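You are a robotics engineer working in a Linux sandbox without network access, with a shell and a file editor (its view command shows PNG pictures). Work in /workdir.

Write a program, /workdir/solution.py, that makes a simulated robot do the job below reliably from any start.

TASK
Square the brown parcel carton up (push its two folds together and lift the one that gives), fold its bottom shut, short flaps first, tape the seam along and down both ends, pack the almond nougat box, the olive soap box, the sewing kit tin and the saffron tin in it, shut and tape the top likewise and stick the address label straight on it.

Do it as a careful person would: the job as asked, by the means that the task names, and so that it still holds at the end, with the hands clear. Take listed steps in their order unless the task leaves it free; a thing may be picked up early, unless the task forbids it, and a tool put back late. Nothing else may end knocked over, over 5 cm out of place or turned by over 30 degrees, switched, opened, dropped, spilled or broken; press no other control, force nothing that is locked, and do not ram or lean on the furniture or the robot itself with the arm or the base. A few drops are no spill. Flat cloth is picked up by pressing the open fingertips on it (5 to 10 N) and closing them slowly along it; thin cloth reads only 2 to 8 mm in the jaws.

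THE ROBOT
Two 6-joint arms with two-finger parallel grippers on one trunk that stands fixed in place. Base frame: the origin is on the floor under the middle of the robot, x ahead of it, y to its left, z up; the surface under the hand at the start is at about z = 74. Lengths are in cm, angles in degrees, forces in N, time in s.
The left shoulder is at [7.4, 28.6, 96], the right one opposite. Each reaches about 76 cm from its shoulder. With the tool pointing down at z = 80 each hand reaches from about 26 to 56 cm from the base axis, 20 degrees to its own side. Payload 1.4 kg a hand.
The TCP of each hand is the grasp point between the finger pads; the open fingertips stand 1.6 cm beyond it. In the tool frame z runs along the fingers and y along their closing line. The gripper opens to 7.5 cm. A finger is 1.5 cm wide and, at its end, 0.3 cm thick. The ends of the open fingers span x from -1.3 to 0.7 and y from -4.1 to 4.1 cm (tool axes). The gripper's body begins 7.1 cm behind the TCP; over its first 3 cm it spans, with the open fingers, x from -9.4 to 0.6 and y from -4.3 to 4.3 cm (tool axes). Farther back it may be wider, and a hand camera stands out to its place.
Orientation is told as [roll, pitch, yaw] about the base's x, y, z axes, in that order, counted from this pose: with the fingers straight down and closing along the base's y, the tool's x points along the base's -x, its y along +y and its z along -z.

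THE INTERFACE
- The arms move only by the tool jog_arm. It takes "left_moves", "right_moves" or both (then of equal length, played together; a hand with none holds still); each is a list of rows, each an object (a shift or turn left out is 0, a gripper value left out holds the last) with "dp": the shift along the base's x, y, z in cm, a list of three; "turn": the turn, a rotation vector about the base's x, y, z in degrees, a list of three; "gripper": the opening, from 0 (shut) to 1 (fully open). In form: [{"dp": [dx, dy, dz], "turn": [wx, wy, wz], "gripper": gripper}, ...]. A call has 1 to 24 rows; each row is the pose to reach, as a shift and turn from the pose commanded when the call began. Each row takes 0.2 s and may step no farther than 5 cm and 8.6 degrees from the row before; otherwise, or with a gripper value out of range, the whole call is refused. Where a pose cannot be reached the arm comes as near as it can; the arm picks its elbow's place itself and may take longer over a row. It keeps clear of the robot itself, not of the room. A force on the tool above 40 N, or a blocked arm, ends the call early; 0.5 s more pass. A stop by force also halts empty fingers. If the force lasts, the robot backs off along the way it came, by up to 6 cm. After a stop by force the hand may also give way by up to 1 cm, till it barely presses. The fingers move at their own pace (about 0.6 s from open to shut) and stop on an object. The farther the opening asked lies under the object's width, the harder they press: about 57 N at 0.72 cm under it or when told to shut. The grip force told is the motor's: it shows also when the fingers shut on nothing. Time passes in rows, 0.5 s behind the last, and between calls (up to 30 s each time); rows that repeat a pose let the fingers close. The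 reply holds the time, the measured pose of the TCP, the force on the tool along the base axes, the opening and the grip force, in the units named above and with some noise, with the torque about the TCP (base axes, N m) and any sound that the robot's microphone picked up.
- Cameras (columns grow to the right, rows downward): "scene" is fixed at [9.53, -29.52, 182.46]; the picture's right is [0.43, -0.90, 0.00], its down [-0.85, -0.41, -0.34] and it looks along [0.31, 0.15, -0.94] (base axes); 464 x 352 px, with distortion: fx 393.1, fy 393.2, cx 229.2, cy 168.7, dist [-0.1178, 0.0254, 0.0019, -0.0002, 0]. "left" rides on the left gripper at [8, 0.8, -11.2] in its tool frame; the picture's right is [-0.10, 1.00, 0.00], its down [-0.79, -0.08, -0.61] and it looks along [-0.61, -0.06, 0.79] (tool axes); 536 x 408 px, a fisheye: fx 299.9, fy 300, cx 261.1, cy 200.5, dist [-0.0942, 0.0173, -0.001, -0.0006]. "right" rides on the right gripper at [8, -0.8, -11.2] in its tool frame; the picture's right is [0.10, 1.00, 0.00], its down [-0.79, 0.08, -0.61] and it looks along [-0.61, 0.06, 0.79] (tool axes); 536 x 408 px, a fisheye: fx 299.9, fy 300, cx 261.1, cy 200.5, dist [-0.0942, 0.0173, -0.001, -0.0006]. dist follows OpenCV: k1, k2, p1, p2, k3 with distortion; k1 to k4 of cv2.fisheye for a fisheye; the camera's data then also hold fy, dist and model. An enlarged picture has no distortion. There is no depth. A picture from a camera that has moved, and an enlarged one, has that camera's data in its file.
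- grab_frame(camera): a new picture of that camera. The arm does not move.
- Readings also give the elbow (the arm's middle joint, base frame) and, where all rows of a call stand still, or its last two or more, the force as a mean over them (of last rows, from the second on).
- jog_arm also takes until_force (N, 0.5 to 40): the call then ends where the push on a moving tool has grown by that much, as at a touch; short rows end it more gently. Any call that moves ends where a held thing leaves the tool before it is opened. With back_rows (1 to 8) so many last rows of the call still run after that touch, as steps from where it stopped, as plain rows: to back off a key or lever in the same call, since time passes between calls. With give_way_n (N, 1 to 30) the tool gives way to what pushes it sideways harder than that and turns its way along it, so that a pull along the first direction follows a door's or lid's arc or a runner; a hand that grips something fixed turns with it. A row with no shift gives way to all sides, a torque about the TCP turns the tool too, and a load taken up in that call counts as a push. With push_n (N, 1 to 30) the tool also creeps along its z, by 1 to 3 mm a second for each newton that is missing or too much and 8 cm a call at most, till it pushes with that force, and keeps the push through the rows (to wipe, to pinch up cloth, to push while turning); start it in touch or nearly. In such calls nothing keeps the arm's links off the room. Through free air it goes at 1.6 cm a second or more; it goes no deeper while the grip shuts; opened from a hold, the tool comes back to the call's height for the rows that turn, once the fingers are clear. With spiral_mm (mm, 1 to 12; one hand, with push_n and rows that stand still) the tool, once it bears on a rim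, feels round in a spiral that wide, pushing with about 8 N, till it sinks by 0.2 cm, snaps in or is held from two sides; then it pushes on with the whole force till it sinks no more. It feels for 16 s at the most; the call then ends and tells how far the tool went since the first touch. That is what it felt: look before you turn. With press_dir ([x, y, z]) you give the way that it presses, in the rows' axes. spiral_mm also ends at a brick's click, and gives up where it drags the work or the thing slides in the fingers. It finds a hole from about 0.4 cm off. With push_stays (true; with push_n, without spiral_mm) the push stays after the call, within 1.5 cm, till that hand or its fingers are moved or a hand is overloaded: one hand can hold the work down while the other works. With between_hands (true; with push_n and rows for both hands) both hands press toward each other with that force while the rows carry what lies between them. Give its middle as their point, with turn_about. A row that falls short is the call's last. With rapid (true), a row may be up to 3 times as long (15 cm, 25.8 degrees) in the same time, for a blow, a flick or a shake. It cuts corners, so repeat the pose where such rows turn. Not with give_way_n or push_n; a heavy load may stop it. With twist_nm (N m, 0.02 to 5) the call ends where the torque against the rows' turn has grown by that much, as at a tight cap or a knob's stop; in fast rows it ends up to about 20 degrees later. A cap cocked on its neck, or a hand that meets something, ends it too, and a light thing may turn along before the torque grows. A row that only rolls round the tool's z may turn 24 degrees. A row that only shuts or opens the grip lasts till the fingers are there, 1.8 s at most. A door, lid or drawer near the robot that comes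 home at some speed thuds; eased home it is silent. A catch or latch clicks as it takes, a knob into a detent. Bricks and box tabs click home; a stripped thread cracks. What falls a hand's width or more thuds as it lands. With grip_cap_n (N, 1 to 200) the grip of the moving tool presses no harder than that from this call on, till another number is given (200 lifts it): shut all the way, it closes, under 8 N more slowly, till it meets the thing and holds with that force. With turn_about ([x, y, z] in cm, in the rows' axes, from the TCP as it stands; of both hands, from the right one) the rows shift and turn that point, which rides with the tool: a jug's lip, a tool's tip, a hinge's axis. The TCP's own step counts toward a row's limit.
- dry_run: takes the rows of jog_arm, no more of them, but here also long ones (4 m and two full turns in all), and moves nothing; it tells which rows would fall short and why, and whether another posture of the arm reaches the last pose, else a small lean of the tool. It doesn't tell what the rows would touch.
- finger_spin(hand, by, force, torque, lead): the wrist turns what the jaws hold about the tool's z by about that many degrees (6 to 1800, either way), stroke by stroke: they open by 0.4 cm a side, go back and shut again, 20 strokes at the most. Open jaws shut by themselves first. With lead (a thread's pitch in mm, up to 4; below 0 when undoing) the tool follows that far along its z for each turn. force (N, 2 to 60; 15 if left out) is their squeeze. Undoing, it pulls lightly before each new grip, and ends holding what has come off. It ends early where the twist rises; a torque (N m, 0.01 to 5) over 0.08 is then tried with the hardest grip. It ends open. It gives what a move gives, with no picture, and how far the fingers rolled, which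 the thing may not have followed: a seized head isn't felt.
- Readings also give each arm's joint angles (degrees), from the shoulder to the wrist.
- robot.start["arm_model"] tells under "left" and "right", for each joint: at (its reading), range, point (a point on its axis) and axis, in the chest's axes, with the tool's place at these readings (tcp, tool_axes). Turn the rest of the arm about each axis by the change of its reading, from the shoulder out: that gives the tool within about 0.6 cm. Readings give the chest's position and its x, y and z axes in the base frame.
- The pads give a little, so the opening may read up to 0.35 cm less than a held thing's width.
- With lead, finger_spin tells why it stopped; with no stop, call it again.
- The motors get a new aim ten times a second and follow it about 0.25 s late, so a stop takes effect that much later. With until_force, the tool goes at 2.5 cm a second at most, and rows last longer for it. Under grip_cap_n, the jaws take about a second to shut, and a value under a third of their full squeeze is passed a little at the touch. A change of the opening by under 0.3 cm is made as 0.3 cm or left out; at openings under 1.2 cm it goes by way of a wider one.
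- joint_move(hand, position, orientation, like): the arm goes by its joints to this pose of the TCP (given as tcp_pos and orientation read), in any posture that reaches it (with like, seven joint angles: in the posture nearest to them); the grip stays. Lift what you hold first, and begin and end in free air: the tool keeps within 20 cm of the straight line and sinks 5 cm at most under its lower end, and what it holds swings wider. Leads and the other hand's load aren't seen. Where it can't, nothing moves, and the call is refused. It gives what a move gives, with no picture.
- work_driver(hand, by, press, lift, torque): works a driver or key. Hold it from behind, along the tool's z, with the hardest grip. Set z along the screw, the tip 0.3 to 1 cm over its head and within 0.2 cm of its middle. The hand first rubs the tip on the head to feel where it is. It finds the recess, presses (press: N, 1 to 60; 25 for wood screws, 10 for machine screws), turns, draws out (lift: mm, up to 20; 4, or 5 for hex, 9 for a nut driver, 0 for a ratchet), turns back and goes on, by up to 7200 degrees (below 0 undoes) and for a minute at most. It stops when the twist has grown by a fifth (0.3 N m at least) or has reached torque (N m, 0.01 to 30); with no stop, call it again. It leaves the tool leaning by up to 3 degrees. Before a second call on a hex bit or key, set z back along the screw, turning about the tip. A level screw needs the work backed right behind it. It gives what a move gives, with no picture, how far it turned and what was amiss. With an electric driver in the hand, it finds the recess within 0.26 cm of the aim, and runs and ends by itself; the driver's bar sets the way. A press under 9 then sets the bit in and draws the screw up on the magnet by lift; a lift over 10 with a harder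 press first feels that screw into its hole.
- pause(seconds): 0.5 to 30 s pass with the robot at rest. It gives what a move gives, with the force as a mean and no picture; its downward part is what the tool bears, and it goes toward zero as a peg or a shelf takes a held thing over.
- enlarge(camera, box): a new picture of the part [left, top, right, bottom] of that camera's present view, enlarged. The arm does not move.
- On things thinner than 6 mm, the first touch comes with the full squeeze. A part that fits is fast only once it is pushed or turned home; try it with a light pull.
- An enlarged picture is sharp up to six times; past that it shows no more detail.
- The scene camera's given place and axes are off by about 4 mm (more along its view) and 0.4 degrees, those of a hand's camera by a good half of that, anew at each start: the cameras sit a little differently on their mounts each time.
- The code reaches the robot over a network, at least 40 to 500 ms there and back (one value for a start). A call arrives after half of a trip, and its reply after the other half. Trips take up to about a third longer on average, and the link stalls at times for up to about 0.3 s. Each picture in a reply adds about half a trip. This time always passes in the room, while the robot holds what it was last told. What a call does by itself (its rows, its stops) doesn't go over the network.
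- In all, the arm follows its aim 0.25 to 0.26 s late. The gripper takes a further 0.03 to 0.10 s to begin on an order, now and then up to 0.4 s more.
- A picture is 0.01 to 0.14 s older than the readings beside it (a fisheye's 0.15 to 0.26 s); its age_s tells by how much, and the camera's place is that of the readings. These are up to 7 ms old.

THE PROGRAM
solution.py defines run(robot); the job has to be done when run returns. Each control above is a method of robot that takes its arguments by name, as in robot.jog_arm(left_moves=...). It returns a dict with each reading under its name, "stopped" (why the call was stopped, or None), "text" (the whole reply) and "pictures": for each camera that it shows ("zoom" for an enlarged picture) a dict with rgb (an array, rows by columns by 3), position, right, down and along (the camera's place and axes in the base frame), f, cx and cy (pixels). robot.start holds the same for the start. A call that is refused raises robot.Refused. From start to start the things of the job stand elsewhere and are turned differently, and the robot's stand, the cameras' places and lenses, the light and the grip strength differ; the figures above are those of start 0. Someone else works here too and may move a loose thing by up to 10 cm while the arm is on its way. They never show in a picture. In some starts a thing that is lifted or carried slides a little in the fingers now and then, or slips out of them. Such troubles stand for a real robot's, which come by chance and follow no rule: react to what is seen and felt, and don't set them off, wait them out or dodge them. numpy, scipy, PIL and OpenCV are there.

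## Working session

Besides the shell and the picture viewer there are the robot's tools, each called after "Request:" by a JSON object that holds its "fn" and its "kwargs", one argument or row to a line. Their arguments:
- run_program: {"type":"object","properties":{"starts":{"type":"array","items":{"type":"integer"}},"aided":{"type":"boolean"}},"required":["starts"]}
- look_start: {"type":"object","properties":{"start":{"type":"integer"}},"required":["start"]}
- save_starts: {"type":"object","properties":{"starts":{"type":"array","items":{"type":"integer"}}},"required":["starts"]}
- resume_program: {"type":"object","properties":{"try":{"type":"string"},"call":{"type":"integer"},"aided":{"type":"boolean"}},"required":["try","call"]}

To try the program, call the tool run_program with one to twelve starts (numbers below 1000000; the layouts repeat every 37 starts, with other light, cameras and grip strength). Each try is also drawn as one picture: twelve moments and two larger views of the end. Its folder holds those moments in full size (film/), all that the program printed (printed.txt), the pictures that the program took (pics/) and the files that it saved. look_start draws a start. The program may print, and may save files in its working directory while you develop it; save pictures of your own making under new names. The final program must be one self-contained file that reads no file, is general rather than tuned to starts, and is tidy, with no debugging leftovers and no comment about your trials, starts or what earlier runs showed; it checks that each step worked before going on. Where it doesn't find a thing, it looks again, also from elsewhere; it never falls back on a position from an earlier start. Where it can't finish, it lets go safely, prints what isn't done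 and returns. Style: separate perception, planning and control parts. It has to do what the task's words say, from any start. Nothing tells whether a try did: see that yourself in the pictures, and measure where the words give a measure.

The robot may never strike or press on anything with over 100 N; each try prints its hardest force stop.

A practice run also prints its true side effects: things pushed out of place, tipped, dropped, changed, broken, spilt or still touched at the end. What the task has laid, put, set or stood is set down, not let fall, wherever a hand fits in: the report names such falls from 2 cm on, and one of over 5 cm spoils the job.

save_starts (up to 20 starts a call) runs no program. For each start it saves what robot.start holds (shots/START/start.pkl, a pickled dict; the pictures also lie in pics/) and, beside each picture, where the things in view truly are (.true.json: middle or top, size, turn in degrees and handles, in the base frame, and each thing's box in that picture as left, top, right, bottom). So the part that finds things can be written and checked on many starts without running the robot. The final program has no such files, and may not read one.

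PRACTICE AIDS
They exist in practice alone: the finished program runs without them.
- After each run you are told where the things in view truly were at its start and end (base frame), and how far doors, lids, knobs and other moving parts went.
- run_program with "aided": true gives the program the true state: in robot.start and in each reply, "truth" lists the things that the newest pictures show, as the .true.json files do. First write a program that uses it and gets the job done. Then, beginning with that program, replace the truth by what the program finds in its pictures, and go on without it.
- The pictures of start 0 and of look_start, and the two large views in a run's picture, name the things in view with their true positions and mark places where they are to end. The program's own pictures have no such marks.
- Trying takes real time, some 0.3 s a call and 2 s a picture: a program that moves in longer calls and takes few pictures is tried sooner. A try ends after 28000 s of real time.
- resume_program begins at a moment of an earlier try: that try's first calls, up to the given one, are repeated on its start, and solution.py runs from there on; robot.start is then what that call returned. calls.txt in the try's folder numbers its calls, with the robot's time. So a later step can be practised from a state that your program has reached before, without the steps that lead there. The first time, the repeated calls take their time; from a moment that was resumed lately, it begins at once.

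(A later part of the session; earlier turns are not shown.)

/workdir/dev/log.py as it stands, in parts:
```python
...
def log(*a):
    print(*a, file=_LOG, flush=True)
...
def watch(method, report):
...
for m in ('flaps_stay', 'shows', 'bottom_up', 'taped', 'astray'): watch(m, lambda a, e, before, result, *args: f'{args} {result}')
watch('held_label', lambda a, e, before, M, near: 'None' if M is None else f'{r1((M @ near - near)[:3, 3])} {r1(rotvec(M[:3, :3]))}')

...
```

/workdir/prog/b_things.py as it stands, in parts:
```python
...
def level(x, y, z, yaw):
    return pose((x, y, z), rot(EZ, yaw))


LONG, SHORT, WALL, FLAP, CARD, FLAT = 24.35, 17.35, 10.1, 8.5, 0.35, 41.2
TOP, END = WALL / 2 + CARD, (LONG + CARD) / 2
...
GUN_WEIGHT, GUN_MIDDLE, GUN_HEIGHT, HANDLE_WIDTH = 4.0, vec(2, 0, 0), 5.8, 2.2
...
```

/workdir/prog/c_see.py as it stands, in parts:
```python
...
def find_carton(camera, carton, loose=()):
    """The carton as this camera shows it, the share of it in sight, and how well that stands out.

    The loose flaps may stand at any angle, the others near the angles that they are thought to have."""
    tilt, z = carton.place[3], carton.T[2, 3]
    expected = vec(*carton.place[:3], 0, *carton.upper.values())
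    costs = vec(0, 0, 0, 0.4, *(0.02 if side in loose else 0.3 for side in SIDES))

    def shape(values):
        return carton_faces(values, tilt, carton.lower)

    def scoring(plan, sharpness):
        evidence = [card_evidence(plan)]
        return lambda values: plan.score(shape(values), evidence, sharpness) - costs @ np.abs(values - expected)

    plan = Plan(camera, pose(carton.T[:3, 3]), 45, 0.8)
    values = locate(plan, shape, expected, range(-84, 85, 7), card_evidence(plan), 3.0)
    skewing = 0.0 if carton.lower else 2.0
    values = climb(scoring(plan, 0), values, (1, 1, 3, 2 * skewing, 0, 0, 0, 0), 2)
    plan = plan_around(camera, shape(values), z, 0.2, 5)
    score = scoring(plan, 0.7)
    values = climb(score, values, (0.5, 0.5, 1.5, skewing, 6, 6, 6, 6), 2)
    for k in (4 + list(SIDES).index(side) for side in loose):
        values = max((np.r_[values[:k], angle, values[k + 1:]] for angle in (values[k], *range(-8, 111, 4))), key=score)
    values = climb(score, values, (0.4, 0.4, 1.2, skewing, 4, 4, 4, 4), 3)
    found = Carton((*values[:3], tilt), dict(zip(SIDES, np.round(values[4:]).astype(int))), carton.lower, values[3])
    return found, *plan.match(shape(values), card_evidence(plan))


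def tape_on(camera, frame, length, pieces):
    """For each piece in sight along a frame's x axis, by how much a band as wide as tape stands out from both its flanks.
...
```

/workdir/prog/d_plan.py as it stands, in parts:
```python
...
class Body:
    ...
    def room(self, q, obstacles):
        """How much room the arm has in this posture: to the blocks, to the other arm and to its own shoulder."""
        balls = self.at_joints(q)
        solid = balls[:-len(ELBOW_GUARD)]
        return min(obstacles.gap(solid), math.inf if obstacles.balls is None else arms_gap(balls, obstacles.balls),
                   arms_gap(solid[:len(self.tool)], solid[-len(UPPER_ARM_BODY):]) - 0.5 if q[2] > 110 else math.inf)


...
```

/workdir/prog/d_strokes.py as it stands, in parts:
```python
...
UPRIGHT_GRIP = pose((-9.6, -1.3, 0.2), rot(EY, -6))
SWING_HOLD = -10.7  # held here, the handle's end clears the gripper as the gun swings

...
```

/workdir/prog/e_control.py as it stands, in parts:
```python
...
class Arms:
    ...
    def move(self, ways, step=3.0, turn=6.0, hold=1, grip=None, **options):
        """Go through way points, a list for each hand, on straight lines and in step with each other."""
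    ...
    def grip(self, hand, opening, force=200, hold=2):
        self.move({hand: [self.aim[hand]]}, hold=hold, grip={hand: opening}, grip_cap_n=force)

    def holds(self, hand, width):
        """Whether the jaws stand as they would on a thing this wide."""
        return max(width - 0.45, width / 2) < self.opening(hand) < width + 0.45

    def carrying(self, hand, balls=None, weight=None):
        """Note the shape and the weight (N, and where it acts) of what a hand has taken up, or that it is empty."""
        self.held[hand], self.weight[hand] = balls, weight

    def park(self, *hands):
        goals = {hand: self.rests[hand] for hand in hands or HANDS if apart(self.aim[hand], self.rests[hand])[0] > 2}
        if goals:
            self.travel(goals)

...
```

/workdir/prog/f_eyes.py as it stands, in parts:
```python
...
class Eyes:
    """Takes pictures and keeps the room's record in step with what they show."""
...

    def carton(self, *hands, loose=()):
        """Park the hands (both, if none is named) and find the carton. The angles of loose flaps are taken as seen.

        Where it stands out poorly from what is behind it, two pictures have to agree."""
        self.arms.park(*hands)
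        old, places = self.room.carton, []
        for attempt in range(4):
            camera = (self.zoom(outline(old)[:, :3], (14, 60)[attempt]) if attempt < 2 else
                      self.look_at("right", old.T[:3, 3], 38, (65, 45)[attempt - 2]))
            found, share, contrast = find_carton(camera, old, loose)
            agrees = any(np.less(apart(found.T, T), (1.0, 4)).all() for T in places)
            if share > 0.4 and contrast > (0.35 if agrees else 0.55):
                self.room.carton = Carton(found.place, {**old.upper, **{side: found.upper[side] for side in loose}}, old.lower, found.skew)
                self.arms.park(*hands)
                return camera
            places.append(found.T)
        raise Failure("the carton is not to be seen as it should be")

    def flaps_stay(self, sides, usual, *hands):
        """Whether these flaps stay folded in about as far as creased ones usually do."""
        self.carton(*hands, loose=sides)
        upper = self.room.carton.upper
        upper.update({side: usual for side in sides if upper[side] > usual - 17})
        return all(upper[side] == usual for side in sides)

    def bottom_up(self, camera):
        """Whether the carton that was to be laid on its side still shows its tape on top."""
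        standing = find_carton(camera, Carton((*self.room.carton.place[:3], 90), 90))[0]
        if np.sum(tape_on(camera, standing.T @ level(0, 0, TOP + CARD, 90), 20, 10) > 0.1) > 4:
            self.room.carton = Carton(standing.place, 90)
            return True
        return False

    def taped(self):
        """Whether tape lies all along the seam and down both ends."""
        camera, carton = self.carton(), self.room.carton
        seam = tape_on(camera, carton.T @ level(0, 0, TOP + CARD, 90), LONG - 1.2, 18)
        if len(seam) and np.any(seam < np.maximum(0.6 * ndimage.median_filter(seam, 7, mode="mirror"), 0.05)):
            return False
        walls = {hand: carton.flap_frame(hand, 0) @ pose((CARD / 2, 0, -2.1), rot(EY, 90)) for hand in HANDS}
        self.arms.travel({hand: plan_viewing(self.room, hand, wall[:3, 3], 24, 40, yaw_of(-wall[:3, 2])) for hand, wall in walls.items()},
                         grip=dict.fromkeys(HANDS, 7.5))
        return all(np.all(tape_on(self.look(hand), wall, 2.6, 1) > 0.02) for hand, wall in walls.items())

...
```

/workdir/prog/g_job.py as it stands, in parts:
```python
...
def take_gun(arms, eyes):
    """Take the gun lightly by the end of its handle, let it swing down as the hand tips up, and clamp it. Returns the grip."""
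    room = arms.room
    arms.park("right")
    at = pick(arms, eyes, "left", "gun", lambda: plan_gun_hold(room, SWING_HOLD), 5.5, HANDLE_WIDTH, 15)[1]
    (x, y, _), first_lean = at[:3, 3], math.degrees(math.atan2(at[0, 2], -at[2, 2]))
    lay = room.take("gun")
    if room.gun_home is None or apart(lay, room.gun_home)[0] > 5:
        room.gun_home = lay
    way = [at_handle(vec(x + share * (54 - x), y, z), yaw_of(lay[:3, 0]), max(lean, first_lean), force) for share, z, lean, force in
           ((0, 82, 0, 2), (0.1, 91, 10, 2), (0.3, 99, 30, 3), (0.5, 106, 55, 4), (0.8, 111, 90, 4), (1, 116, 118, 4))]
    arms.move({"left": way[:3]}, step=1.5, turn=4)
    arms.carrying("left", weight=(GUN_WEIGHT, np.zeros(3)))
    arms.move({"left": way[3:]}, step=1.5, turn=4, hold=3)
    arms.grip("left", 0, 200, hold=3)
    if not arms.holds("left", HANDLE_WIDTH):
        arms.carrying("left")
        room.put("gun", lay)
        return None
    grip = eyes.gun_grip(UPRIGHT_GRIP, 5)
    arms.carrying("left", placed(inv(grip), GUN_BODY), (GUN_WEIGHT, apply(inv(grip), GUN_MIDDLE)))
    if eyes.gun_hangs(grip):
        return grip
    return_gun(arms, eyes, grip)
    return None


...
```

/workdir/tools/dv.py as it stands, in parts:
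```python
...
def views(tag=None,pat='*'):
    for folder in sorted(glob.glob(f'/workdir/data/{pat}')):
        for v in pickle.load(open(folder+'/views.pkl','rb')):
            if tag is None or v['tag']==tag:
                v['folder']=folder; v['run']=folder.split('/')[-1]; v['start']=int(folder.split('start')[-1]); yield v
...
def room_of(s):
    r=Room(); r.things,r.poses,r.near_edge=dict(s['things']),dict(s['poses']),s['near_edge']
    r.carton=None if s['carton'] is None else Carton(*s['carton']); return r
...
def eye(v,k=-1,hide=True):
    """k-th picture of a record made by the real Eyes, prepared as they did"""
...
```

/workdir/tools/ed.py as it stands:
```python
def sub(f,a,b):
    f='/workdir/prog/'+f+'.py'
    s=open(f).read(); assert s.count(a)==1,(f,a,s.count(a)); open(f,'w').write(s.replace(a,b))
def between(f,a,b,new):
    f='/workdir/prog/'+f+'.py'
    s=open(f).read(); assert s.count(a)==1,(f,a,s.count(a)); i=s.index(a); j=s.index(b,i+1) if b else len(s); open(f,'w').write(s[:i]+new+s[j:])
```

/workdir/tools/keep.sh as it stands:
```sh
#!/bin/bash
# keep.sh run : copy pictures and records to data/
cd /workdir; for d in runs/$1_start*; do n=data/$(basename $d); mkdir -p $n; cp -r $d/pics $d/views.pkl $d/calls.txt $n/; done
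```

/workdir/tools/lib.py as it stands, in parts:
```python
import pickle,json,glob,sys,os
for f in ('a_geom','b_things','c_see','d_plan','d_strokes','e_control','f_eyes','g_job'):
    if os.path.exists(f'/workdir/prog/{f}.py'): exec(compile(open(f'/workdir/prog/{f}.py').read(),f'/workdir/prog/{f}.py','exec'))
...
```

```bash
cd /workdir && cat prog/e_control.py; cat tools/sm.py; cat build.sh
```

```text
# ======================================================================================
# Control
# ======================================================================================

def other(hand):
    return HANDS[hand == "left"]


def together(commands):
    """A list of commands for both hands as a way for each."""
    return {hand: [command[hand] for command in commands] for hand in commands[0]}


class Arms:
    """Moves the two arms and keeps track of what they were last told."""

    def __init__(self, robot, room):
        self.robot, self.room = robot, room
        self.state = dict(robot.start)
        BIAS.update(dict.fromkeys(HANDS, UNBIASED))
        self.aim = {hand: self.at(hand) for hand in HANDS}
        self.held = dict.fromkeys(HANDS)
        self.weight = dict.fromkeys(HANDS)
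        self.rests = {hand: rest_pose(hand) for hand in HANDS}
        self.heard = []

    def reading(self, hand):
        R = Rotation.from_euler("xyz", self.state[hand + "_orientation"], degrees=True).as_matrix()
        return pose(self.state[hand + "_tcp_pos"], R @ TOOL_DOWN)

    def at(self, hand):
        return as_true(hand, self.reading(hand))

    def allow_for(self, biases):
        """From now on, reckon with these biases of the arms."""
        self.aim = {hand: as_true(hand, as_read(hand, self.aim[hand]), biases[hand]) for hand in HANDS}
        BIAS.update(biases)

    def fingertip(self, hand):
        return apply(self.at(hand), FINGER_END.mean(axis=0))

    def span(self):
        return np.linalg.norm(self.fingertip("left") - self.fingertip("right"))

    def opening(self, hand):
        return self.state[hand + "_opening"]

    def force(self, hand):
        return vec(*self.state[hand + "_ft_force"])

    def body(self, hand, opening=None, tips=True):
        return Body(hand, self.opening(hand) if opening is None else opening, self.held[hand], tips)

    def obstacles(self, hand=None, without=()):
        """The room and, if a hand is named, the other arm as it stands."""
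        balls = None if hand is None else self.body(other(hand)).at(self.at(other(hand)))
        return Obstacles(self.room.blocks(without), balls)

    def call(self, name, **arguments):
        reply = getattr(self.robot, name)(**arguments)
        self.state.update(reply)
        self.heard += [sound.strip() for sound in (reply.get("heard") or "").split(",") if sound.strip()]
        return reply

    def look(self, camera):
        return Camera(self.call("grab_frame", camera=camera)["pictures"][camera])

    def enlarge(self, camera, box):
        return Camera(self.call("enlarge", camera=camera, box=[int(b) for b in box])["pictures"]["zoom"])

    def wait(self, seconds):
        while seconds >= 0.5:
            self.call("pause", seconds=min(seconds, 30))
            seconds -= 30

    def bearing(self, hand, T, loads=()):
        """The command that holds the hand at T with what it carries, and with these further loads."""
        carried = [] if self.weight[hand] is None else [(self.weight[hand][0] * EZ, apply(T, self.weight[hand][1]))]
        return exerting(hand, T, carried + list(loads))

    def play(self, rows, grip=None, **options):
        """Send rows of poses, as many for each hand. Returns None, or why the arms stopped short."""
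        for first in range(0, len(next(iter(rows.values()))), 24):
            moves = {}
            for hand, poses in rows.items():
                A, *read = (as_read(hand, T) for T in (self.aim[hand], *poses[first:first + 24]))
                jaws = {"gripper": grip[hand] / 7.5} if grip and hand in grip else {}
                moves[hand + "_moves"] = [dict(dp=(T - A)[:3, 3].tolist(), turn=rotvec((T @ inv(A))[:3, :3]).tolist(), **jaws)
                                          for T in read]
            reply = self.call("jog_arm", **moves, **options)
            stop = reply["stopped"] or next((key for key in reply if "out of reach" in key), None)
            for hand, poses in rows.items():
                self.aim[hand] = self.bearing(hand, self.at(hand)) if stop else poses[first:first + 24][-1]
            if stop:
                return stop
        return None

    def move(self, ways, step=3.0, turn=6.0, hold=1, grip=None, **options):
        """Go through way points, a list for each hand, on straight lines and in step with each other."""
        rows = {hand: [] for hand in ways}
        last = {hand: self.aim[hand] for hand in ways}
        for k in range(max(len(way) for way in ways.values())):
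            goal = {hand: within_reach(hand, way[min(k, len(way) - 1)]) for hand, way in ways.items()}
            count = max(1, *(math.ceil(max(d / step, a / turn) - 1e-6) for d, a in
                             (apart(last[hand], goal[hand]) for hand in ways)))
            for hand in ways:
                rows[hand] += [blend(last[hand], goal[hand], (i + 1) / count) for i in range(count)]
            last = goal
        return self.play({hand: rows[hand] + [last[hand]] * hold for hand in ways}, grip, **options)

    def grip(self, hand, opening, force=200, hold=2):
        self.move({hand: [self.aim[hand]]}, hold=hold, grip={hand: opening}, grip_cap_n=force)

    def holds(self, hand, width):
        """Whether the jaws stand as they would on a thing this wide."""
        return max(width - 0.45, width / 2) < self.opening(hand) < width + 0.45

    def carrying(self, hand, balls=None, weight=None):
        """Note the shape and the weight (N, and where it acts) of what a hand has taken up, or that it is empty."""
        self.held[hand], self.weight[hand] = balls, weight

    def park(self, *hands):
        goals = {hand: self.rests[hand] for hand in hands or HANDS if apart(self.aim[hand], self.rests[hand])[0] > 2}
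        if goals:
            self.travel(goals)

    def travel(self, goals, grip=None, without=()):
        """Bring hands to these poses through free air, round whatever is in the way."""
        for attempt in range(3):
            stop = None
            for ways in self.schedule(goals, grip or {}, without):
                ways = {hand: [self.bearing(hand, arm_frames(hand, q)[-1]) for q in way] for hand, way in ways.items()}
                slow = any(self.weight[hand] for hand in ways)
                stop = stop or self.move(ways, step=3.5 if slow else 4.3, turn=5.0 if slow else 7.5, grip=grip)
            if stop is None or all(np.less(apart(self.bearing(hand, self.at(hand)), T), (3, 9)).all()
                                   or np.less(apart(self.at(hand), T), (3, 9)).all() for hand, T in goals.items()):
                return self.true_up(goals)
        raise Failure("an arm cannot get to where it is needed")

    def true_up(self, goals):
        """In free air: take up what the readings still differ from these poses."""
        gaps = {hand: apart(self.at(hand), T) for hand, T in goals.items()}
        astray = [hand for hand, (distance, angle) in gaps.items() if distance > 0.7 or angle > 2.5]
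        for hand in astray:
            self.aim[hand] = self.bearing(hand, self.at(hand))
        if astray:
            self.move({hand: [self.bearing(hand, goals[hand])] for hand in astray})

    def schedule(self, goals, grip, without):
        """Joint rows for the hands: together if they stay apart, else one after the other."""
        bodies = {hand: self.body(hand, max(self.opening(hand), grip.get(hand, 0))) for hand in HANDS}
        blocks, plans = self.room.blocks(without), []
        for order in itertools.permutations(goals):
            stands, ways, worst = {hand: self.at(hand) for hand in HANDS}, {}, 0.0
            for hand in order:
                obstacles = Obstacles(blocks, bodies[other(hand)].at(stands[other(hand)]))
                nodes, lack = route(bodies[hand], stands[hand], goals[hand], obstacles)
                ways[hand] = [q for qa, qb in zip(nodes, nodes[1:]) for q in joint_line(qa, qb, 6.5) + [qb]][:-1]
                stands[hand], worst = goals[hand], max(worst, lack)
            plans.append((worst, ways))
            if worst < 0.3:
                break
        ways = min(plans, key=lambda plan: plan[0])[1]
        if len(ways) == 2:
            count = max(len(way) for way in ways.values())
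            even = {hand: [way[math.ceil((k + 1) * len(way) / count) - 1] for k in range(count)]
                    for hand, way in ways.items()}
            if all(arms_gap(bodies["left"].at_joints(a), bodies["right"].at_joints(b)) > 2
                   for a, b in zip(even["left"], even["right"])):
                return [even]
        return [{hand: way} for hand, way in ways.items()]
import sys,glob,re
# sm.py run : only what is unusual
for r in sorted(glob.glob(f'/workdir/runs/{sys.argv[1]}'+('' if 'start' in sys.argv[1] else '*'))):
    print('####',r.split('/')[-1]); step=-1; marks=[]
    for l in open(r+'/log.txt'):
        m=re.match(r'== (\w+).*\[(\d+)\]',l)
        if m: step=m.group(1); marks.append(m.group(2)); continue
        odd=re.search(r'STOP|SHORT|FAILED|RAISED|UNSEEN|lacks|astray|False|None|report failed',l) and 'bottom_up () False' not in l and 'seen err None' not in l or 'bottom_up () True' in l
        odd=odd or ('HEARD' in l and not re.search(r'(last_wall|lay)/roll[ ,]*((snap|rip)[, ]*)+$',l)) or 'stuck_label' in l
        e=re.search(r' carton .* err \[(.*?),(.*?),(.*?)\]',l)
        if e and (abs(float(e[1]))>1 or abs(float(e[2]))>1 or abs(float(e[3]))>4): odd=True
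        if odd: print(' ',step,re.sub(r' +',' ',l.strip().replace('; the commanded pose is now the measured one',''))[:150])
    print('  calls',' '.join(marks), open(r+'/printed.txt').read().strip()[:300])
#!/bin/bash
# build.sh [extra dev files...] ; stdin is put before the dev files
cd /workdir; cat prog/[a-h]_*.py - "$@" > solution.py; python3 -m py_compile solution.py
```

```bash
cd /workdir && cat > /tmp/p1.py <<'EOF'
exec(open('/workdir/tools/ed.py').read())
sub('c_see', "0.02 if side in loose else 0.3", "0.1 if side in loose else 0.3")
sub('f_eyes', '''    def carton(self, *hands, loose=()):
        """Park the hands (both, if none is named) and find the carton. The angles of loose flaps are taken as seen.

        Where it stands out poorly from what is behind it, two pictures have to agree."""
        self.arms.park(*hands)
        old, places = self.room.carton, []
        for attempt in range(4):
''', '''    def carton(self, *hands, loose=(), close=False):
        """Park the hands (both, if none is named) and find the carton, first from afar unless a close look is asked for.

        The angles of loose flaps are taken as seen. Where the carton stands out poorly, two pictures have to agree."""
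        self.arms.park(*hands)
        old, places = self.room.carton, []
        for attempt in range(2 * close, 4):
''')
between('f_eyes', '    def flaps_stay(', '    def bottom_up(', '''    def flaps_stay(self, sides, usual):
        """Whether these flaps stay folded in about as far as creased ones usually do. If not, a close look decides."""
        for close in (False, True):
            self.room.carton.upper.update(dict.fromkeys(sides, usual))
            self.carton(loose=sides, close=close)
            upper = self.room.carton.upper
            upper.update({side: usual for side in sides if upper[side] > usual - 17})
            if all(upper[side] == usual for side in sides):
                return True
        return False

''')
between('f_eyes', '    def taped(', '        walls = {hand: carton.flap_frame', '''    def seam_covered(self, close):
        """Whether most of the seam is in sight, and tape on all of that."""
        camera = self.carton(close=close)
        seam = tape_on(camera, self.room.carton.T @ level(0, 0, TOP, 90), LONG - 2, 18)
        return len(seam) > 12 and np.all(seam > np.maximum(0.6 * ndimage.median_filter(seam, 7, mode="mirror"), 0.05))

    def taped(self):
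        """Whether tape lies all along the seam and down both ends."""
        if not self.seam_covered(False) and not self.seam_covered(True):
            return False
        carton = self.room.carton
''')
sub('d_strokes', 'SWING_HOLD = -10.7', 'SWING_HOLD = -10.5')
sub('g_job', '''    arms.move({"left": way[:3]}, step=1.5, turn=4)
    arms.carrying("left", weight=(GUN_WEIGHT, np.zeros(3)))
    arms.move({"left": way[3:]}, step=1.5, turn=4, hold=3)
    arms.grip("left", 0, 200, hold=3)
''', '''    arms.move({"left": way[:3]}, step=1.5, turn=4)
    if arms.holds("left", HANDLE_WIDTH):
        arms.carrying("left", weight=(GUN_WEIGHT, np.zeros(3)))
        if arms.move({"left": way[3:]}, step=1.5, turn=4, hold=3):
            arms.move({"left": way[-1:]}, step=1.5, turn=4, hold=3)
        arms.grip("left", 0, 200, hold=3)
''')
EOF
python3 /tmp/p1.py; cat tools/ed.py; grep -n "def flaps_stay" -A14 prog/f_eyes.py | head -40; cat tools/dv.py | head -60; ls runs | tail -20
```

```text
def sub(f,a,b):
    f='/workdir/prog/'+f+'.py'
    s=open(f).read(); assert s.count(a)==1,(f,a,s.count(a)); open(f,'w').write(s.replace(a,b))
def between(f,a,b,new):
    f='/workdir/prog/'+f+'.py'
    s=open(f).read(); assert s.count(a)==1,(f,a,s.count(a)); i=s.index(a); j=s.index(b,i+1) if b else len(s); open(f,'w').write(s[:i]+new+s[j:])
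176:    def flaps_stay(self, sides, usual):
177-        """Whether these flaps stay folded in about as far as creased ones usually do. If not, a close look decides."""
178-        for close in (False, True):
179-            self.room.carton.upper.update(dict.fromkeys(sides, usual))
180-            self.carton(loose=sides, close=close)
181-            upper = self.room.carton.upper
182-            upper.update({side: usual for side in sides if upper[side] > usual - 17})
183-            if all(upper[side] == usual for side in sides):
184-                return True
185-        return False
186-
187-    def bottom_up(self, camera):
188-        """Whether the carton that was to be laid on its side still shows its tape on top."""
189-        standing = find_carton(camera, Carton((*self.room.carton.place[:3], 90), 90))[0]
190-        if np.sum(tape_on(camera, standing.T @ level(0, 0, TOP + CARD, 90), 20, 10) > 0.1) > 4:
# recorded views
exec(open('/workdir/tools/lib.py').read())
from PIL import Image
_FILES={}
def cam_of(folder,n,name):
    if folder not in _FILES:
        N=[int(l.split()[0]) for l in open(folder+'/calls.txt') if l.split()[3] in ('grab_frame','enlarge')]
        F=sorted((f[:-4] for f in glob.glob(folder+'/pics/*.png') if '/000_' not in f),key=lambda f:int(f.split('/')[-1].split('_')[0]))
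        assert len(N)==len(F),(folder,len(N),len(F)); _FILES[folder]=dict(zip(N,F))
    f=_FILES[folder][n]; assert f.endswith(name)
    d=json.load(open(f+'.json')); d['rgb']=np.array(Image.open(f+'.png').convert('RGB')); return Camera(d)
def views(tag=None,pat='*'):
    for folder in sorted(glob.glob(f'/workdir/data/{pat}')):
        for v in pickle.load(open(folder+'/views.pkl','rb')):
            if tag is None or v['tag']==tag:
                v['folder']=folder; v['run']=folder.split('/')[-1]; v['start']=int(folder.split('start')[-1]); yield v
def cams(v): return {name:cam_of(v['folder'],n,name) for n,name in v['pics']}
def montage(ims,cols,w,path='/workdir/v/m.png'):
    h=int(w*ims[0].shape[0]/ims[0].shape[1]); W=Image.new('RGB',(w*cols,h*((len(ims)+cols-1)//cols)))
    for k,im in enumerate(ims): W.paste(Image.fromarray(np.clip(im,0,255).astype(np.uint8)).convert('RGB').resize((w,h),Image.LANCZOS),(w*(k%cols),h*(k//cols)))
    W.save(path)
def room_of(s):
    r=Room(); r.things,r.poses,r.near_edge=dict(s['things']),dict(s['poses']),s['near_edge']
    r.carton=None if s['carton'] is None else Carton(*s['carton']); return r
src=open('/workdir/dev/log.py').read()
exec(src[src.index('def true_carton'):src.index('def rollrep')])
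def scatter(d,title,xr=(-1.2,2),yr=(-1.6,1.2),S=360):
    im=np.full((S,S,3),255,np.uint8); px=lambda x,y:(int((x-xr[0])/(xr[1]-xr[0])*S),int(S-(y-yr[0])/(yr[1]-yr[0])*S))
    for g in np.arange(-3,3,0.5):
        c=(0,0,0) if g==0 else (210,210,210); cv2.line(im,px(g,-9),px(g,9),c); cv2.line(im,px(-9,g),px(9,g),c)
    col=cv2.applyColorMap((np.clip((d[:,2]+2)/3,0,1)*255).astype(np.uint8)[None],cv2.COLORMAP_JET)[0][:,::-1]
    for p,c in zip(d,col): cv2.circle(im,px(p[0],p[1]),1,c.tolist(),-1)
    cv2.putText(im,title,(5,18),0,0.6,(0,0,0),1); cv2.rectangle(im,(0,0),(S-1,S-1),(0,0,0)); return im
_G={}
def prep(v,name,hide=True):
    C=cams(v); cam=C[name]; key=(v['run'],'scene' if name=='zoom' else name)
    if key not in _G:
        first=next(w for w in views(None,v['run']) if any(n==key[1] for _,n in w['pics'])); _G[key]=grey_of(cams(first)[key[1]])
    cam.grey=_G[key]
    if hide:
        for h in HANDS: cam.hide(limbs(h,v['at'][h],v['opening'][h])[:3 if h==name else 9])
        cam.hide(TRUNK)
    return cam
def overlay(cam,faces,col=(0,255,255),im=None):
    im=(255*(cam.rgb/255.)**0.7*(1-0.5*cam.hidden[...,None])).astype(np.uint8) if im is None else im
    for f in faces:
        P=np.vstack([np.linspace(a,b,8) for a,b in zip(f,np.roll(f,-1,0))]); cv2.polylines(im,[cv2.convexHull(np.round(cam.project(P)*16).astype(np.int32))],True,col,1,cv2.LINE_AA,4)
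    return im
def label(im,s): cv2.putText(im,s,(4,22),0,0.7,(255,255,0),2); return im
def rect(T,sx,sy,z=0): return apply(T,np.c_[CORNERS*(sx/2,sy/2),np.full(4,z)])
def eye(v,k=-1,hide=True):
    """k-th picture of a record made by the real Eyes, prepared as they did"""
    n,name=v['pics'][k]; cam=cam_of(v['folder'],n,name); key='scene' if name=='zoom' else name
    tp=f"/workdir/runs/{v['run']}/trace.pkl"
    if os.path.exists(tp):
        if tp not in _G: _G[tp]=pickle.load(open(tp,'rb'))
        e=[e for e in _G[tp] if e['n']<=n]
        if e and n!=v['n']: v=dict(v,at=e[-1]['at'],opening=e[-1]['opening'])
    b=v['before']; G=b['greys']; cam.grey=G[key] if key in G else grey_of(cam)
    BIAS.update(b.get('bias',dict.fromkeys(HANDS,UNBIASED)))
138_start35
138_start41
138_start47
138_start52
138_start54
138_start59
139_start41
140_start41
141_start41
142_start1
142_start52
142_start8
143_start11
143_start29
143_start36
143_start41
144_start47
144_start49
144_start59
144_start66
```

```bash
cd /workdir && export OMP_NUM_THREADS=1 OPENBLAS_NUM_THREADS=1 && echo "" | ./build.sh dev/log.py && sed -n 60,80p tools/dv.py && cat > /tmp/t1.py <<'EOF'
exec(open('/workdir/tools/dv.py').read())
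for v in views('carton','1[2-4]*'):
    if 'taped' not in v['phase']: continue
    try: cam=eye(v)
    except Exception as e: print(v['run'],'x'); continue
    C=room_of(v['room']).carton
    seam=tape_on(cam,C.T@level(0,0,TOP,90),LONG-2,18)
    ok=len(seam)>12 and np.all(seam>np.maximum(0.6*ndimage.median_filter(seam,7,mode='mirror'),0.05))
    print(v['run'],v['n'],C.lower,len(seam),ok,'' if not len(seam) else (round(seam.min(),2),round(float(np.min(seam/ndimage.median_filter(seam,7,mode='mirror'))),2)))
EOF
python3 /tmp/t1.py
```

```text
    BIAS.update(b.get('bias',dict.fromkeys(HANDS,UNBIASED)))
    if 'mounts' in b: cam.T=b['mounts'][key]@cam.T if key=='scene' else v['at'][key]@inv(as_read(key,v['at'][key]))@cam.T@b['mounts'][key]
    elif key=='scene': cam.T[:3,3]+=b['offset']
    if hide:
        cam.hide(TRUNK)
        for h in HANDS: cam.hide(limbs(h,v['at'][h],v['opening'][h])[:3 if h==name else None])
    return cam
134_start35 157 0.0 18 True (np.float64(0.36), 0.99)
134_start35 346 90 18 False (np.float64(0.0), 0.45)
134_start41 168 0.0 18 False (np.float64(0.01), 0.47)
134_start44 163 0.0 18 True (np.float64(0.29), 0.99)
134_start44 355 90 18 False (np.float64(0.0), 0.24)
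134_start44 408 90 18 True (np.float64(0.28), 0.97)
134_start54 191 0.0 18 True (np.float64(0.31), 0.99)
136_start35 200 0.0 18 True (np.float64(0.36), 0.98)
136_start39 205 0.0 18 True (np.float64(0.16), 0.99)
136_start44 202 0.0 18 True (np.float64(0.3), 0.98)
136_start54 184 0.0 18 False (np.float64(-0.01), -16.08)
136_start54 236 0.0 18 True (np.float64(0.31), 0.99)
136_start54 297 0.0 18 True (np.float64(0.31), 0.99)
138_start35 204 0.0 18 True (np.float64(0.36), 0.99)
138_start35 417 90 18 True (np.float64(0.35), 0.99)
138_start47 214 0.0 18 True (np.float64(0.47), 0.99)
138_start47 422 90 18 False (np.float64(0.19), 0.39)
138_start47 484 90 18 True (np.float64(0.48), 0.99)
138_start47 546 90 18 True (np.float64(0.48), 0.98)
138_start52 211 0.0 18 True (np.float64(0.21), 0.96)
138_start54 200 0.0 18 True (np.float64(0.32), 0.98)
138_start54 410 90 18 True (np.float64(0.3), 0.99)
142_start1 204 0.0 18 True (np.float64(0.37), 0.97)
142_start1 398 90 18 True (np.float64(0.37), 1.0)
142_start52 212 0.0 18 True (np.float64(0.2), 0.95)
142_start52 416 90 18 True (np.float64(0.2), 0.96)
142_start8 201 0.0 18 True (np.float64(0.39), 1.0)
142_start8 461 90 18 True (np.float64(0.38), 0.99)
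143_start11 222 0.0 18 True (np.float64(0.41), 0.99)
143_start11 420 90 18 True (np.float64(0.42), 0.98)
143_start11 482 90 18 True (np.float64(0.41), 0.97)
143_start29 205 0.0 18 True (np.float64(0.3), 0.99)
143_start29 440 90 18 True (np.float64(0.25), 0.97)
143_start29 517 90 18 True (np.float64(0.26), 0.97)
143_start36 200 0.0 18 True (np.float64(0.37), 0.99)
143_start36 409 90 18 True (np.float64(0.35), 0.98)
143_start41 225 0.0 18 False (np.float64(0.01), 0.36)
143_start41 308 0.0 18 False (np.float64(0.15), 0.32)
143_start41 378 0.0 18 True (np.float64(0.46), 0.97)
144_start47 214 0.0 18 True (np.float64(0.48), 0.99)
144_start47 424 90 18 True (np.float64(0.48), 0.98)
144_start59 226 0.0 15 True (np.float64(0.47), 0.98)
144_start59 470 90 6 False (np.float64(0.49), 0.99)
144_start59 536 90 6 False (np.float64(0.46), 0.95)
144_start59 611 90 6 False (np.float64(0.48), 0.99)
144_start59 684 90 6 False (np.float64(0.48), 0.99)
144_start66 224 0.0 18 True (np.float64(0.3), 0.99)
144_start66 427 90 18 True (np.float64(0.29), 0.97)
```

```bash
cd /workdir && python3 - <<'EOF'
s=open('dev/log.py').read()
s=s.replace("watch('held_label',","""watch('seam_covered', lambda a, e, b, r, close: f'close={close} {r}')
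if globals().get('BOTH'):
    _sc, _fs = Eyes.seam_covered, Eyes.flaps_stay
    def seam_covered(self, close):
        r = _sc(self, close)
        if r and not close: _sc(self, True)
        return r
    def flaps_stay(self, sides, usual):
        r = _fs(self, sides, usual); keep = self.arms.room.carton
        self.carton(loose=sides, close=True); got = [int(self.room.carton.upper[s]) for s in sides]
        log('  close flaps', sides, got, min(got) > usual - 17); self.room.carton = keep
        return r
    Eyes.seam_covered, Eyes.flaps_stay = seam_covered, flaps_stay
watch('held_label',""",1)
open('dev/log.py','w').write(s)
EOF
echo "BOTH=True" | ./build.sh dev/log.py
```

```text
(no output)
```

Request:
{"fn": "run_program", "kwargs": {
  "starts": [49,59,31],
  "aided": true
}}

```text
start 49: the program ran to its end; ended at 1373 s after 481 calls; force stops 0; side effects: none; picture: runs/145_start49/film.png
truly, at the start (base frame, cm): brown parcel carton middle [44.3, -0.8, 74.2], turned -83.0 degrees; almond nougat box middle [33.3, -48.8, 75.3], turned 73.0 degrees; brown parcel carton inside top [39.9, -1.4, 82.8], turned -83.0 degrees; olive soap box middle [34.8, -37.3, 75.7], turned 41.0 degrees; sewing kit tin middle [63.1, -33.4, 75.2], turned -97.0 degrees; saffron tin middle [45.7, -43.6, 75.2], turned 94.0 degrees; address label middle [39.0, 35.5, 81.5], turned -86.0 degrees; label feeder middle [41.6, 35.7, 77.7], turned -86.0 degrees; brown parcel carton back bottom flap middle [37.2, -18.9, 75.2], turned to 0.0 degrees (shut 90.0, open 0.0); brown parcel carton back wall middle [46.5, -17.6, 75.2], turned to 178.0 degrees (shut 90.0, open 0.0); brown parcel carton back top flap middle [55.8, -16.4, 75.2], turned to 0.0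 degrees (shut 90.0, open 0.0); red tape gun middle [44.9, 20.9, 76.9], turned -2.0 degrees; brown parcel carton front bottom flap middle [35.0, -2.0, 74.2], turned to 0.0 degrees (shut 90.0, open 0.0); brown parcel carton left bottom flap middle [35.0, 1.5, 74.9], turned to 0.0 degrees (shut 90.0, open 0.0); brown parcel carton left wall middle [43.9, 2.7, 74.9], turned to 2.0 degrees (shut 90.0, open 0.0); softener insert middle [37.5, -58.6, 75.9], turned -87.0 degrees
truly, at the end (base frame, cm): brown parcel carton middle [50.2, 1.6, 79.2], turned -91.0 degrees; almond nougat box middle [37.2, 3.0, 76.0], turned 178.0 degrees; address label middle [36.5, 1.2, 84.5], turned 179.0 degrees; brown parcel carton left top flap middle [41.7, 9.3, 83.9], turned to 89.9 degrees (shut 90.0, open 0.0); label feeder middle [41.6, 35.7, 77.7], turned -86.0 degrees; brown parcel carton left wall middle [41.7, 13.6, 79.2], turned to 88.1 degrees (shut 90.0, open 0.0); softener insert middle [37.5, -58.6, 75.9], turned -87.0 degrees; brown parcel carton back top flap middle [37.1, 1.2, 84.3], turned to 90.2 degrees (shut 90.0, open 0.0); red tape gun middle [44.5, 22.0, 76.9], turned -4.0 degrees; brown parcel carton back wall middle [32.8, 1.3, 79.2], turned to 91.9 degrees (shut 90.0, open 0.0); drawer front panel middle [33.3, -75.0, 77.6], turned -90.0 degrees; brown parcel carton front top flap middle [45.9, 1.6, 84.3], turned to 90.2 degrees (shut 90.0, open 0.0); liquid detergent gate middle [50.0, -59.0, 76.8], turned -85.0 degrees
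truly, parts that move: brown parcel carton back bottom flap turns from 90 (shut) to 0 (open) degrees: 0 at the start, -6.2 to 90.4 on the way, 90 at the end; brown parcel carton back wall turns from 90 (shut) to 0 (open) degrees: 178 at the start, 45 to 178 on the way, 91.9 at the end; brown parcel carton back top flap turns from 90 (shut) to 0 (open) degrees: 0 at the start, -0.9 to 90.3 on the way, 90.2 at the end; brown parcel carton front bottom flap turns from 90 (shut) to 0 (open) degrees: 0 at the start, -0.3 to 90.4 on the way, 90 at the end; brown parcel carton left bottom flap turns from 90 (shut) to 0 (open) degrees: 0 at the start, -0.2 to 157.9 on the way, 89.7 at the end; brown parcel carton left wall turns from 90 (shut) to 0 (open) degrees: 2 at the start, 2 to 135 on the way, 88.1 at the end; brown parcel carton left top flap turns from 90 (shut) to 0 (open) degrees: 0 at the start, 0 to 111.9 on the way, 89.9 at the end; brown parcel carton front top flap turns from 90 (shut) to 0 (open) degrees: 0 at the start, -6.1 to 90.3 on the way, 90.2 at the end

start 59: the program ran to its end; ended at 1728 s after 544 calls; force stops 0; side effects: none; picture: runs/145_start59/film.png
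truly, at the start (base frame, cm): almond nougat box middle [21.7, -51.0, 75.3], turned -176.0 degrees; brown parcel carton inside top [33.4, -0.5, 82.8], turned -82.0 degrees; olive soap box middle [34.6, -35.3, 75.7], turned 50.0 degrees; sewing kit tin middle [55.5, -34.3, 75.2], turned -117.0 degrees; saffron tin middle [41.5, -45.6, 75.2], turned -112.0 degrees; address label middle [32.8, 36.0, 81.5], turned -89.0 degrees; brown parcel carton left bottom flap middle [28.4, 2.3, 74.9], turned to 0.0 degrees (shut 90.0, open 0.0); brown parcel carton front bottom flap middle [28.5, -1.2, 74.2], turned to 0.0 degrees (shut 90.0, open 0.0); brown parcel carton back bottom flap middle [30.7, -18.0, 75.2], turned to 0.0 degrees (shut 90.0, open 0.0); brown parcel carton left wall middle [37.3, 3.5, 74.9], turned to 2.0 degrees (shut 90.0, open 0.0); brown parcel carton back wall middle [40.0, -16.8, 75.2], turned to 178.0 degrees (shut 90.0, open 0.0); brown parcel carton left top flap middle [46.2, 4.7, 74.9], turned to 0.0 degrees (shut 90.0, open 0.0); brown parcel carton front top flap middle [47.1, 1.3, 74.2], turned to 0.0 degrees (shut 90.0, open 0.0); red tape gun middle [36.3, 21.6, 76.9], turned 1.0 degrees; brown parcel carton back top flap middle [49.3, -15.6, 75.2], turned to 0.0 degrees (shut 90.0, open 0.0); softener insert middle [32.5, -58.6, 75.9], turned -87.0 degrees
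truly, at the end (base frame, cm): brown parcel carton middle [45.9, -1.5, 79.2], turned -93.0 degrees; sewing kit tin middle [33.9, 2.3, 78.5], turned -4.0 degrees; address label middle [32.6, -0.6, 84.5], turned -177.0 degrees; label feeder middle [35.4, 36.1, 77.7], turned -89.0 degrees; red tape gun middle [36.0, 21.5, 76.9], turned 0.0 degrees; brown parcel carton left top flap middle [37.8, 6.5, 83.9], turned to 89.9 degrees (shut 90.0, open 0.0); brown parcel carton left wall middle [37.9, 10.8, 79.2], turned to 87.8 degrees (shut 90.0, open 0.0); brown parcel carton back top flap middle [32.9, -1.5, 84.3], turned to 90.1 degrees (shut 90.0, open 0.0); brown parcel carton back wall middle [28.6, -1.2, 79.2], turned to 92.2 degrees (shut 90.0, open 0.0); brown parcel carton front top flap middle [41.6, -1.3, 84.4], turned to 89.0 degrees (shut 90.0, open 0.0)
truly, parts that move: brown parcel carton left bottom flap turns from 90 (shut) to 0 (open) degrees: 0 at the start, 0 to 152.8 on the way, 89.7 at the end; brown parcel carton front bottom flap turns from 90 (shut) to 0 (open) degrees: 0 at the start, -0.6 to 90.3 on the way, 90 at the end; brown parcel carton back bottom flap turns from 90 (shut) to 0 (open) degrees: 0 at the start, -3.1 to 90.5 on the way, 90 at the end; brown parcel carton left wall turns from 90 (shut) to 0 (open) degrees: 2 at the start, 2 to 135 on the way, 87.8 at the end; brown parcel carton back wall turns from 90 (shut) to 0 (open) degrees: 178 at the start, 45 to 178 on the way, 92.2 at the end; brown parcel carton left top flap turns from 90 (shut) to 0 (open) degrees: 0 at the start, 0 to 116.7 on the way, 89.9 at the end; brown parcel carton front top flap turns from 90 (shut) to 0 (open) degrees: 0 at the start, -2.4 to 89 on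 the way, 89 at the end; brown parcel carton back top flap turns from 90 (shut) to 0 (open) degrees: 0 at the start, -0.2 to 90.3 on the way, 90.1 at the end

start 31: the program ran to its end; ended at 1030 s after 367 calls; force stops 0; side effects: none; picture: runs/145_start31/film.png
truly, at the start (base frame, cm): almond nougat box middle [37.5, -51.5, 75.3], turned 94.0 degrees; brown parcel carton inside top [49.9, -6.8, 82.8], turned -104.0 degrees; olive soap box middle [42.0, -40.9, 75.7], turned -154.0 degrees; sewing kit tin middle [53.0, -41.0, 75.2], turned -92.0 degrees; saffron tin middle [63.6, -48.2, 75.2], turned -65.0 degrees; address label middle [41.2, 34.2, 81.5], turned -112.0 degrees; brown parcel carton left bottom flap middle [46.3, -2.3, 74.9], turned to 0.0 degrees (shut 90.0, open 0.0); brown parcel carton front bottom flap middle [45.1, -5.6, 74.2], turned to 0.0 degrees (shut 90.0, open 0.0); brown parcel carton back bottom flap middle [41.0, -22.1, 75.2], turned to 0.0 degrees (shut 90.0, open 0.0); brown parcel carton left wall middle [55.0, -4.4, 74.9], turned to 2.0 degrees (shut 90.0, open 0.0); red tape gun middle [52.3, 16.0, 76.9], turned 6.0 degrees; brown parcel carton right bottom flap middle [40.5, -25.6, 74.5], turned to -0.0 degrees (shut 90.0, open 0.0); softener insert middle [42.5, -63.6, 75.9], turned -87.0 degrees; label feeder middle [43.6, 33.2, 77.7], turned -112.0 degrees; brown parcel carton back wall middle [50.1, -24.3, 75.2], turned to 178.0 degrees (shut 90.0, open 0.0); drawer front panel middle [38.3, -80.0, 77.6], turned -90.0 degrees
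truly, at the end (base frame, cm): brown parcel carton middle [37.6, 0.0, 87.6], turned -147.0 degrees; almond nougat box middle [37.5, -51.5, 75.3], turned 94.0 degrees; brown parcel carton inside top [42.3, -7.2, 92.1], turned -147.0 degrees; olive soap box middle [36.7, -39.7, 75.7], turned -153.0 degrees; sewing kit tin middle [53.0, -41.0, 75.2], turned -92.0 degrees; saffron tin middle [63.6, -48.2, 75.2], turned -65.0 degrees; address label middle [41.2, 34.2, 81.5], turned -112.0 degrees; brown parcel carton left wall middle [52.3, -0.7, 87.6], turned to 87.7 degrees (shut 90.0, open 0.0); label feeder middle [43.6, 33.2, 77.7], turned -112.0 degrees; brown parcel carton left bottom flap middle [48.6, -2.9, 91.7], turned to 98.4 degrees (shut 90.0, open 0.0); brown parcel carton left top flap middle [52.2, -0.8, 78.7], turned to 1.3 degrees (shut 90.0, open 0.0); brown parcel carton front bottom flap middle [39.9, -3.6, 92.7], turned to 90.4 degrees (shut 90.0, open 0.0); red tape gun middle [34.0, 13.4, 76.7], turned -172.0 degrees; brown parcel carton front top flap middle [37.6, 0.0, 78.3], turned to 1.0 degrees (shut 90.0, open 0.0); brown parcel carton back bottom flap middle [44.2, -11.2, 92.7], turned to 90.3 degrees (shut 90.0, open 0.0); brown parcel carton back wall middle [46.5, -14.8, 87.6], turned to 92.3 degrees (shut 90.0, open 0.0)
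truly, parts that move: brown parcel carton left bottom flap turns from 90 (shut) to 0 (open) degrees: 0 at the start, 0 to 162.4 on the way, 98.4 at the end; brown parcel carton front bottom flap turns from 90 (shut) to 0 (open) degrees: 0 at the start, -1.5 to 90.5 on the way, 90.4 at the end; brown parcel carton back bottom flap turns from 90 (shut) to 0 (open) degrees: 0 at the start, -4 to 90.4 on the way, 90.3 at the end; brown parcel carton left wall turns from 90 (shut) to 0 (open) degrees: 2 at the start, 2 to 135 on the way, 87.7 at the end; brown parcel carton right bottom flap turns from 90 (shut) to 0 (open) degrees: -0 at the start, -0.8 to 154 on the way, 93.2 at the end; brown parcel carton back wall turns from 90 (shut) to 0 (open) degrees: 178 at the start, 45 to 178 on the way, 92.3 at the end; brown parcel carton front top flap turns from 90 (shut) to 0 (open) degrees: 0 at the start, -2.2 to 2 on the way, 1 at the end; brown parcel carton left top flap turns from 90 (shut) to 0 (open) degrees: 0 at the start, 0 to 1.4 on the way, 1.3 at the end
Taping broke off: the tape gun has left the seam
Taping broke off: the tape gun has left the seam
Taping broke off: the tape gun has left the seam
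FAILED tape the bottom Failure('the gun is nowhere to be seen')
```

```bash
cd /workdir; tools/keep.sh 145; python3 tools/sm.py 145; grep -h "close flaps\|seam_covered" runs/145*/log.txt
```

```text
#### 145_start31
  3 HEARD 197 withdraw/roll snap
  3 [217] seam_covered close=False False
  3 [220] seam_covered close=True False
  3 [220] taped () False
  3 HEARD 258 withdraw/roll snap
  3 [278] seam_covered close=False False
  3 [281] seam_covered close=True False
  3 [281] taped () False
  3 HEARD 317 withdraw/roll snap
  3 STOP 332 tape_seam/return_gun stopped in row 15 (left hand): the held thing left the tool
  3 [336] seam_covered close=False False
  3 [339] seam_covered close=True False
  3 [339] taped () False
  3 [355] close_look gun UNSEEN
  3 [367] find RAISED
  3 FAILED 367 Failure('the gun is nowhere to be seen') find:1872 < outer:2891 < hover:2403 < pick:2412 < take_gun:2446 < tape_seam:2615 < run:2951
  calls 1 59 75 161 Taping broke off: the tape gun has left the seam
Taping broke off: the tape gun has left the seam
Taping broke off: the tape gun has left the seam
FAILED tape the bottom Failure('the gun is nowhere to be seen')
#### 145_start49
  3 [225] seam_covered close=False True
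  7 [285] close_look kit UNSEEN
  10 [437] seam_covered close=False True
  11 [481] stuck_label [-5.1, -0.3, 5.8] -1 true [-4.9, -0.2, 5.1] -0 tilt 0
  calls 1 59 85 169 237 257 268 280 292 303 381 449 481 
#### 145_start59
  3 [243] seam_covered close=False True
  4 [279] carton turn_over [37.5, 0.2, -46.0, 90.0] moved [-0.5, -0.8, 0.0] err [-0.8, -1.2, -1.0] corner 90/87.8 tilt 90 dz -0.3 {'near': 1, 'left': 1, '
  10 HEARD 458 first_wall/roll rip, snap, rip
  10 [492] seam_covered close=False False
  11 SHORT 515 take_label/travel left row 14 (row 14: the arm would meet the robot's body; short by 0.9 cm and 8.0 degrees)
  11 SHORT 516 travel/true_up left row 1 (row 1: the arm would meet the robot's body; short by 0.6 cm and 4.0 degrees)
  11 [542] stuck_label [-4.6, 0.6, 5.8] 7 true [-4.4, 0.8, 5.1] 7 tilt 0
  calls 1 62 81 184 256 279 300 312 325 336 434 505 544 
  close flaps ('left', 'right') [106, 104] True
  close flaps ('near', 'far') [54, 53] True
  [217] carton seam_covered [42.0, -7.4, -54.2, 90.0] moved [0.0, -0.1, 0.0] err [-0.0, -0.2, 1.2] corner 88/87.7 tilt 90 dz -0.1 {'near': 90, 'left': 98, 'right': 93} 
  [217] seam_covered close=False False
  [220] carton seam_covered [41.8, -7.6, -53.2, 90.0] moved [-0.2, -0.2, 1.0] err [-0.3, -0.4, 2.2] corner 88/87.7 tilt 90 dz -0.1 {'near': 90, 'left': 98, 'right': 93} 
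  [220] seam_covered close=True False
  [278] carton seam_covered [42.0, -7.4, -54.0, 90.0] moved [0.2, 0.2, -0.8] err [-0.1, -0.1, 1.5] corner 87/87.7 tilt 90 dz -0.1 {'near': 90, 'left': 98, 'right': 93} 
  [278] seam_covered close=False False
  [281] carton seam_covered [41.6, -7.9, -53.5, 90.0] moved [-0.4, -0.5, 0.5] err [-0.5, -0.6, 1.9] corner 88/87.7 tilt 90 dz -0.1 {'near': 90, 'left': 98, 'right': 93} 
  [281] seam_covered close=True False
  [336] carton seam_covered [29.9, -19.6, -34.0, 90.0] moved [-11.7, -11.7, 19.5] err [-0.1, -0.1, 1.0] corner 90/87.7 tilt 90 dz -0.1 {'right': 93, 'far': 90, 'near': 90} 
  [336] seam_covered close=False False
  [339] carton seam_covered [29.8, -19.3, -31.9, 90.0] moved [-0.1, 0.3, 2.1] err [-0.1, 0.2, 2.9] corner 89/87.7 tilt 90 dz 0.0 {'right': 93, 'far': 90, 'near': 90} 
  [339] seam_covered close=True False
  close flaps ('left', 'right') [98, 95] True
  close flaps ('near', 'far') [53, 52] True
  [225] carton seam_covered [41.8, -0.6, -52.2, 90.0] moved [0.0, 0.2, -0.1] err [-0.0, 0.1, 0.8] corner 89/88.1 tilt 90 dz -0.1 {'near': 90, 'left': 96, 'right': 96} 
  [225] seam_covered close=False True
  [230] carton seam_covered [41.8, -0.8, -52.0, 90.0] moved [0.0, -0.2, 0.1] err [-0.0, -0.1, 0.9] corner 89/88.1 tilt 90 dz -0.1 {'near': 90, 'left': 96, 'right': 96} 
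  [230] seam_covered close=True True
  close flaps ('near', 'far') [57, 53] True
  [437] carton seam_covered [41.4, 1.5, -48.6, 90.0] moved [0.0, 0.0, 0.8] err [-0.1, -0.0, -0.5] corner 90/90 tilt 90 dz -0.5 {'near': 90, 'left': 90, 'right': 102, 'far': 90} {}
  [437] seam_covered close=False True
  [442] carton seam_covered [41.7, 1.7, -47.9, 90.0] moved [0.2, 0.2, 0.6] err [0.2, 0.2, 0.1] corner 90/90 tilt 90 dz -0.5 {'near': 90, 'left': 90, 'right': 102, 'far': 90} {}
  [442] seam_covered close=True True
  close flaps ('left', 'right') [95, 98] True
  close flaps ('near', 'far') [53, 52] True
  [243] carton seam_covered [38.3, 0.1, -44.5, 90.0] moved [-0.4, -1.2, 1.5] err [-0.2, -0.5, 1.3] corner 91/87.8 tilt 90 dz -0.0 {'near': 90, 'left': 92, 'right': 99, 'far': 90} 
  [243] seam_covered close=False True
  [248] carton seam_covered [38.4, 0.4, -44.5, 90.0] moved [0.1, 0.3, 0.0] err [-0.1, -0.2, 1.3] corner 88/87.8 tilt 90 dz -0.0 {'near': 90, 'left': 92, 'right': 99, 'far': 90} 
  [248] seam_covered close=True True
  close flaps ('near', 'far') [56, 51] True
  [492] carton seam_covered [36.8, 0.8, -50.5, 90.0] moved [0.2, 0.2, 0.0] err [-0.0, -0.3, -1.2] corner 90/87.8 tilt 90 dz -0.4 {'near': 90, 'left': 90, 'right': 100, 'far': 89} {'near': 90}
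  [492] seam_covered close=False False
  [497] carton seam_covered [36.8, 1.2, -49.3, 90.0] moved [-0.0, 0.5, 1.2] err [-0.1, 0.2, -0.0] corner 90/87.8 tilt 90 dz -0.4 {'near': 90, 'left': 90, 'right': 100, 'far': 89} {'near': 90}
  [497] seam_covered close=True True
```

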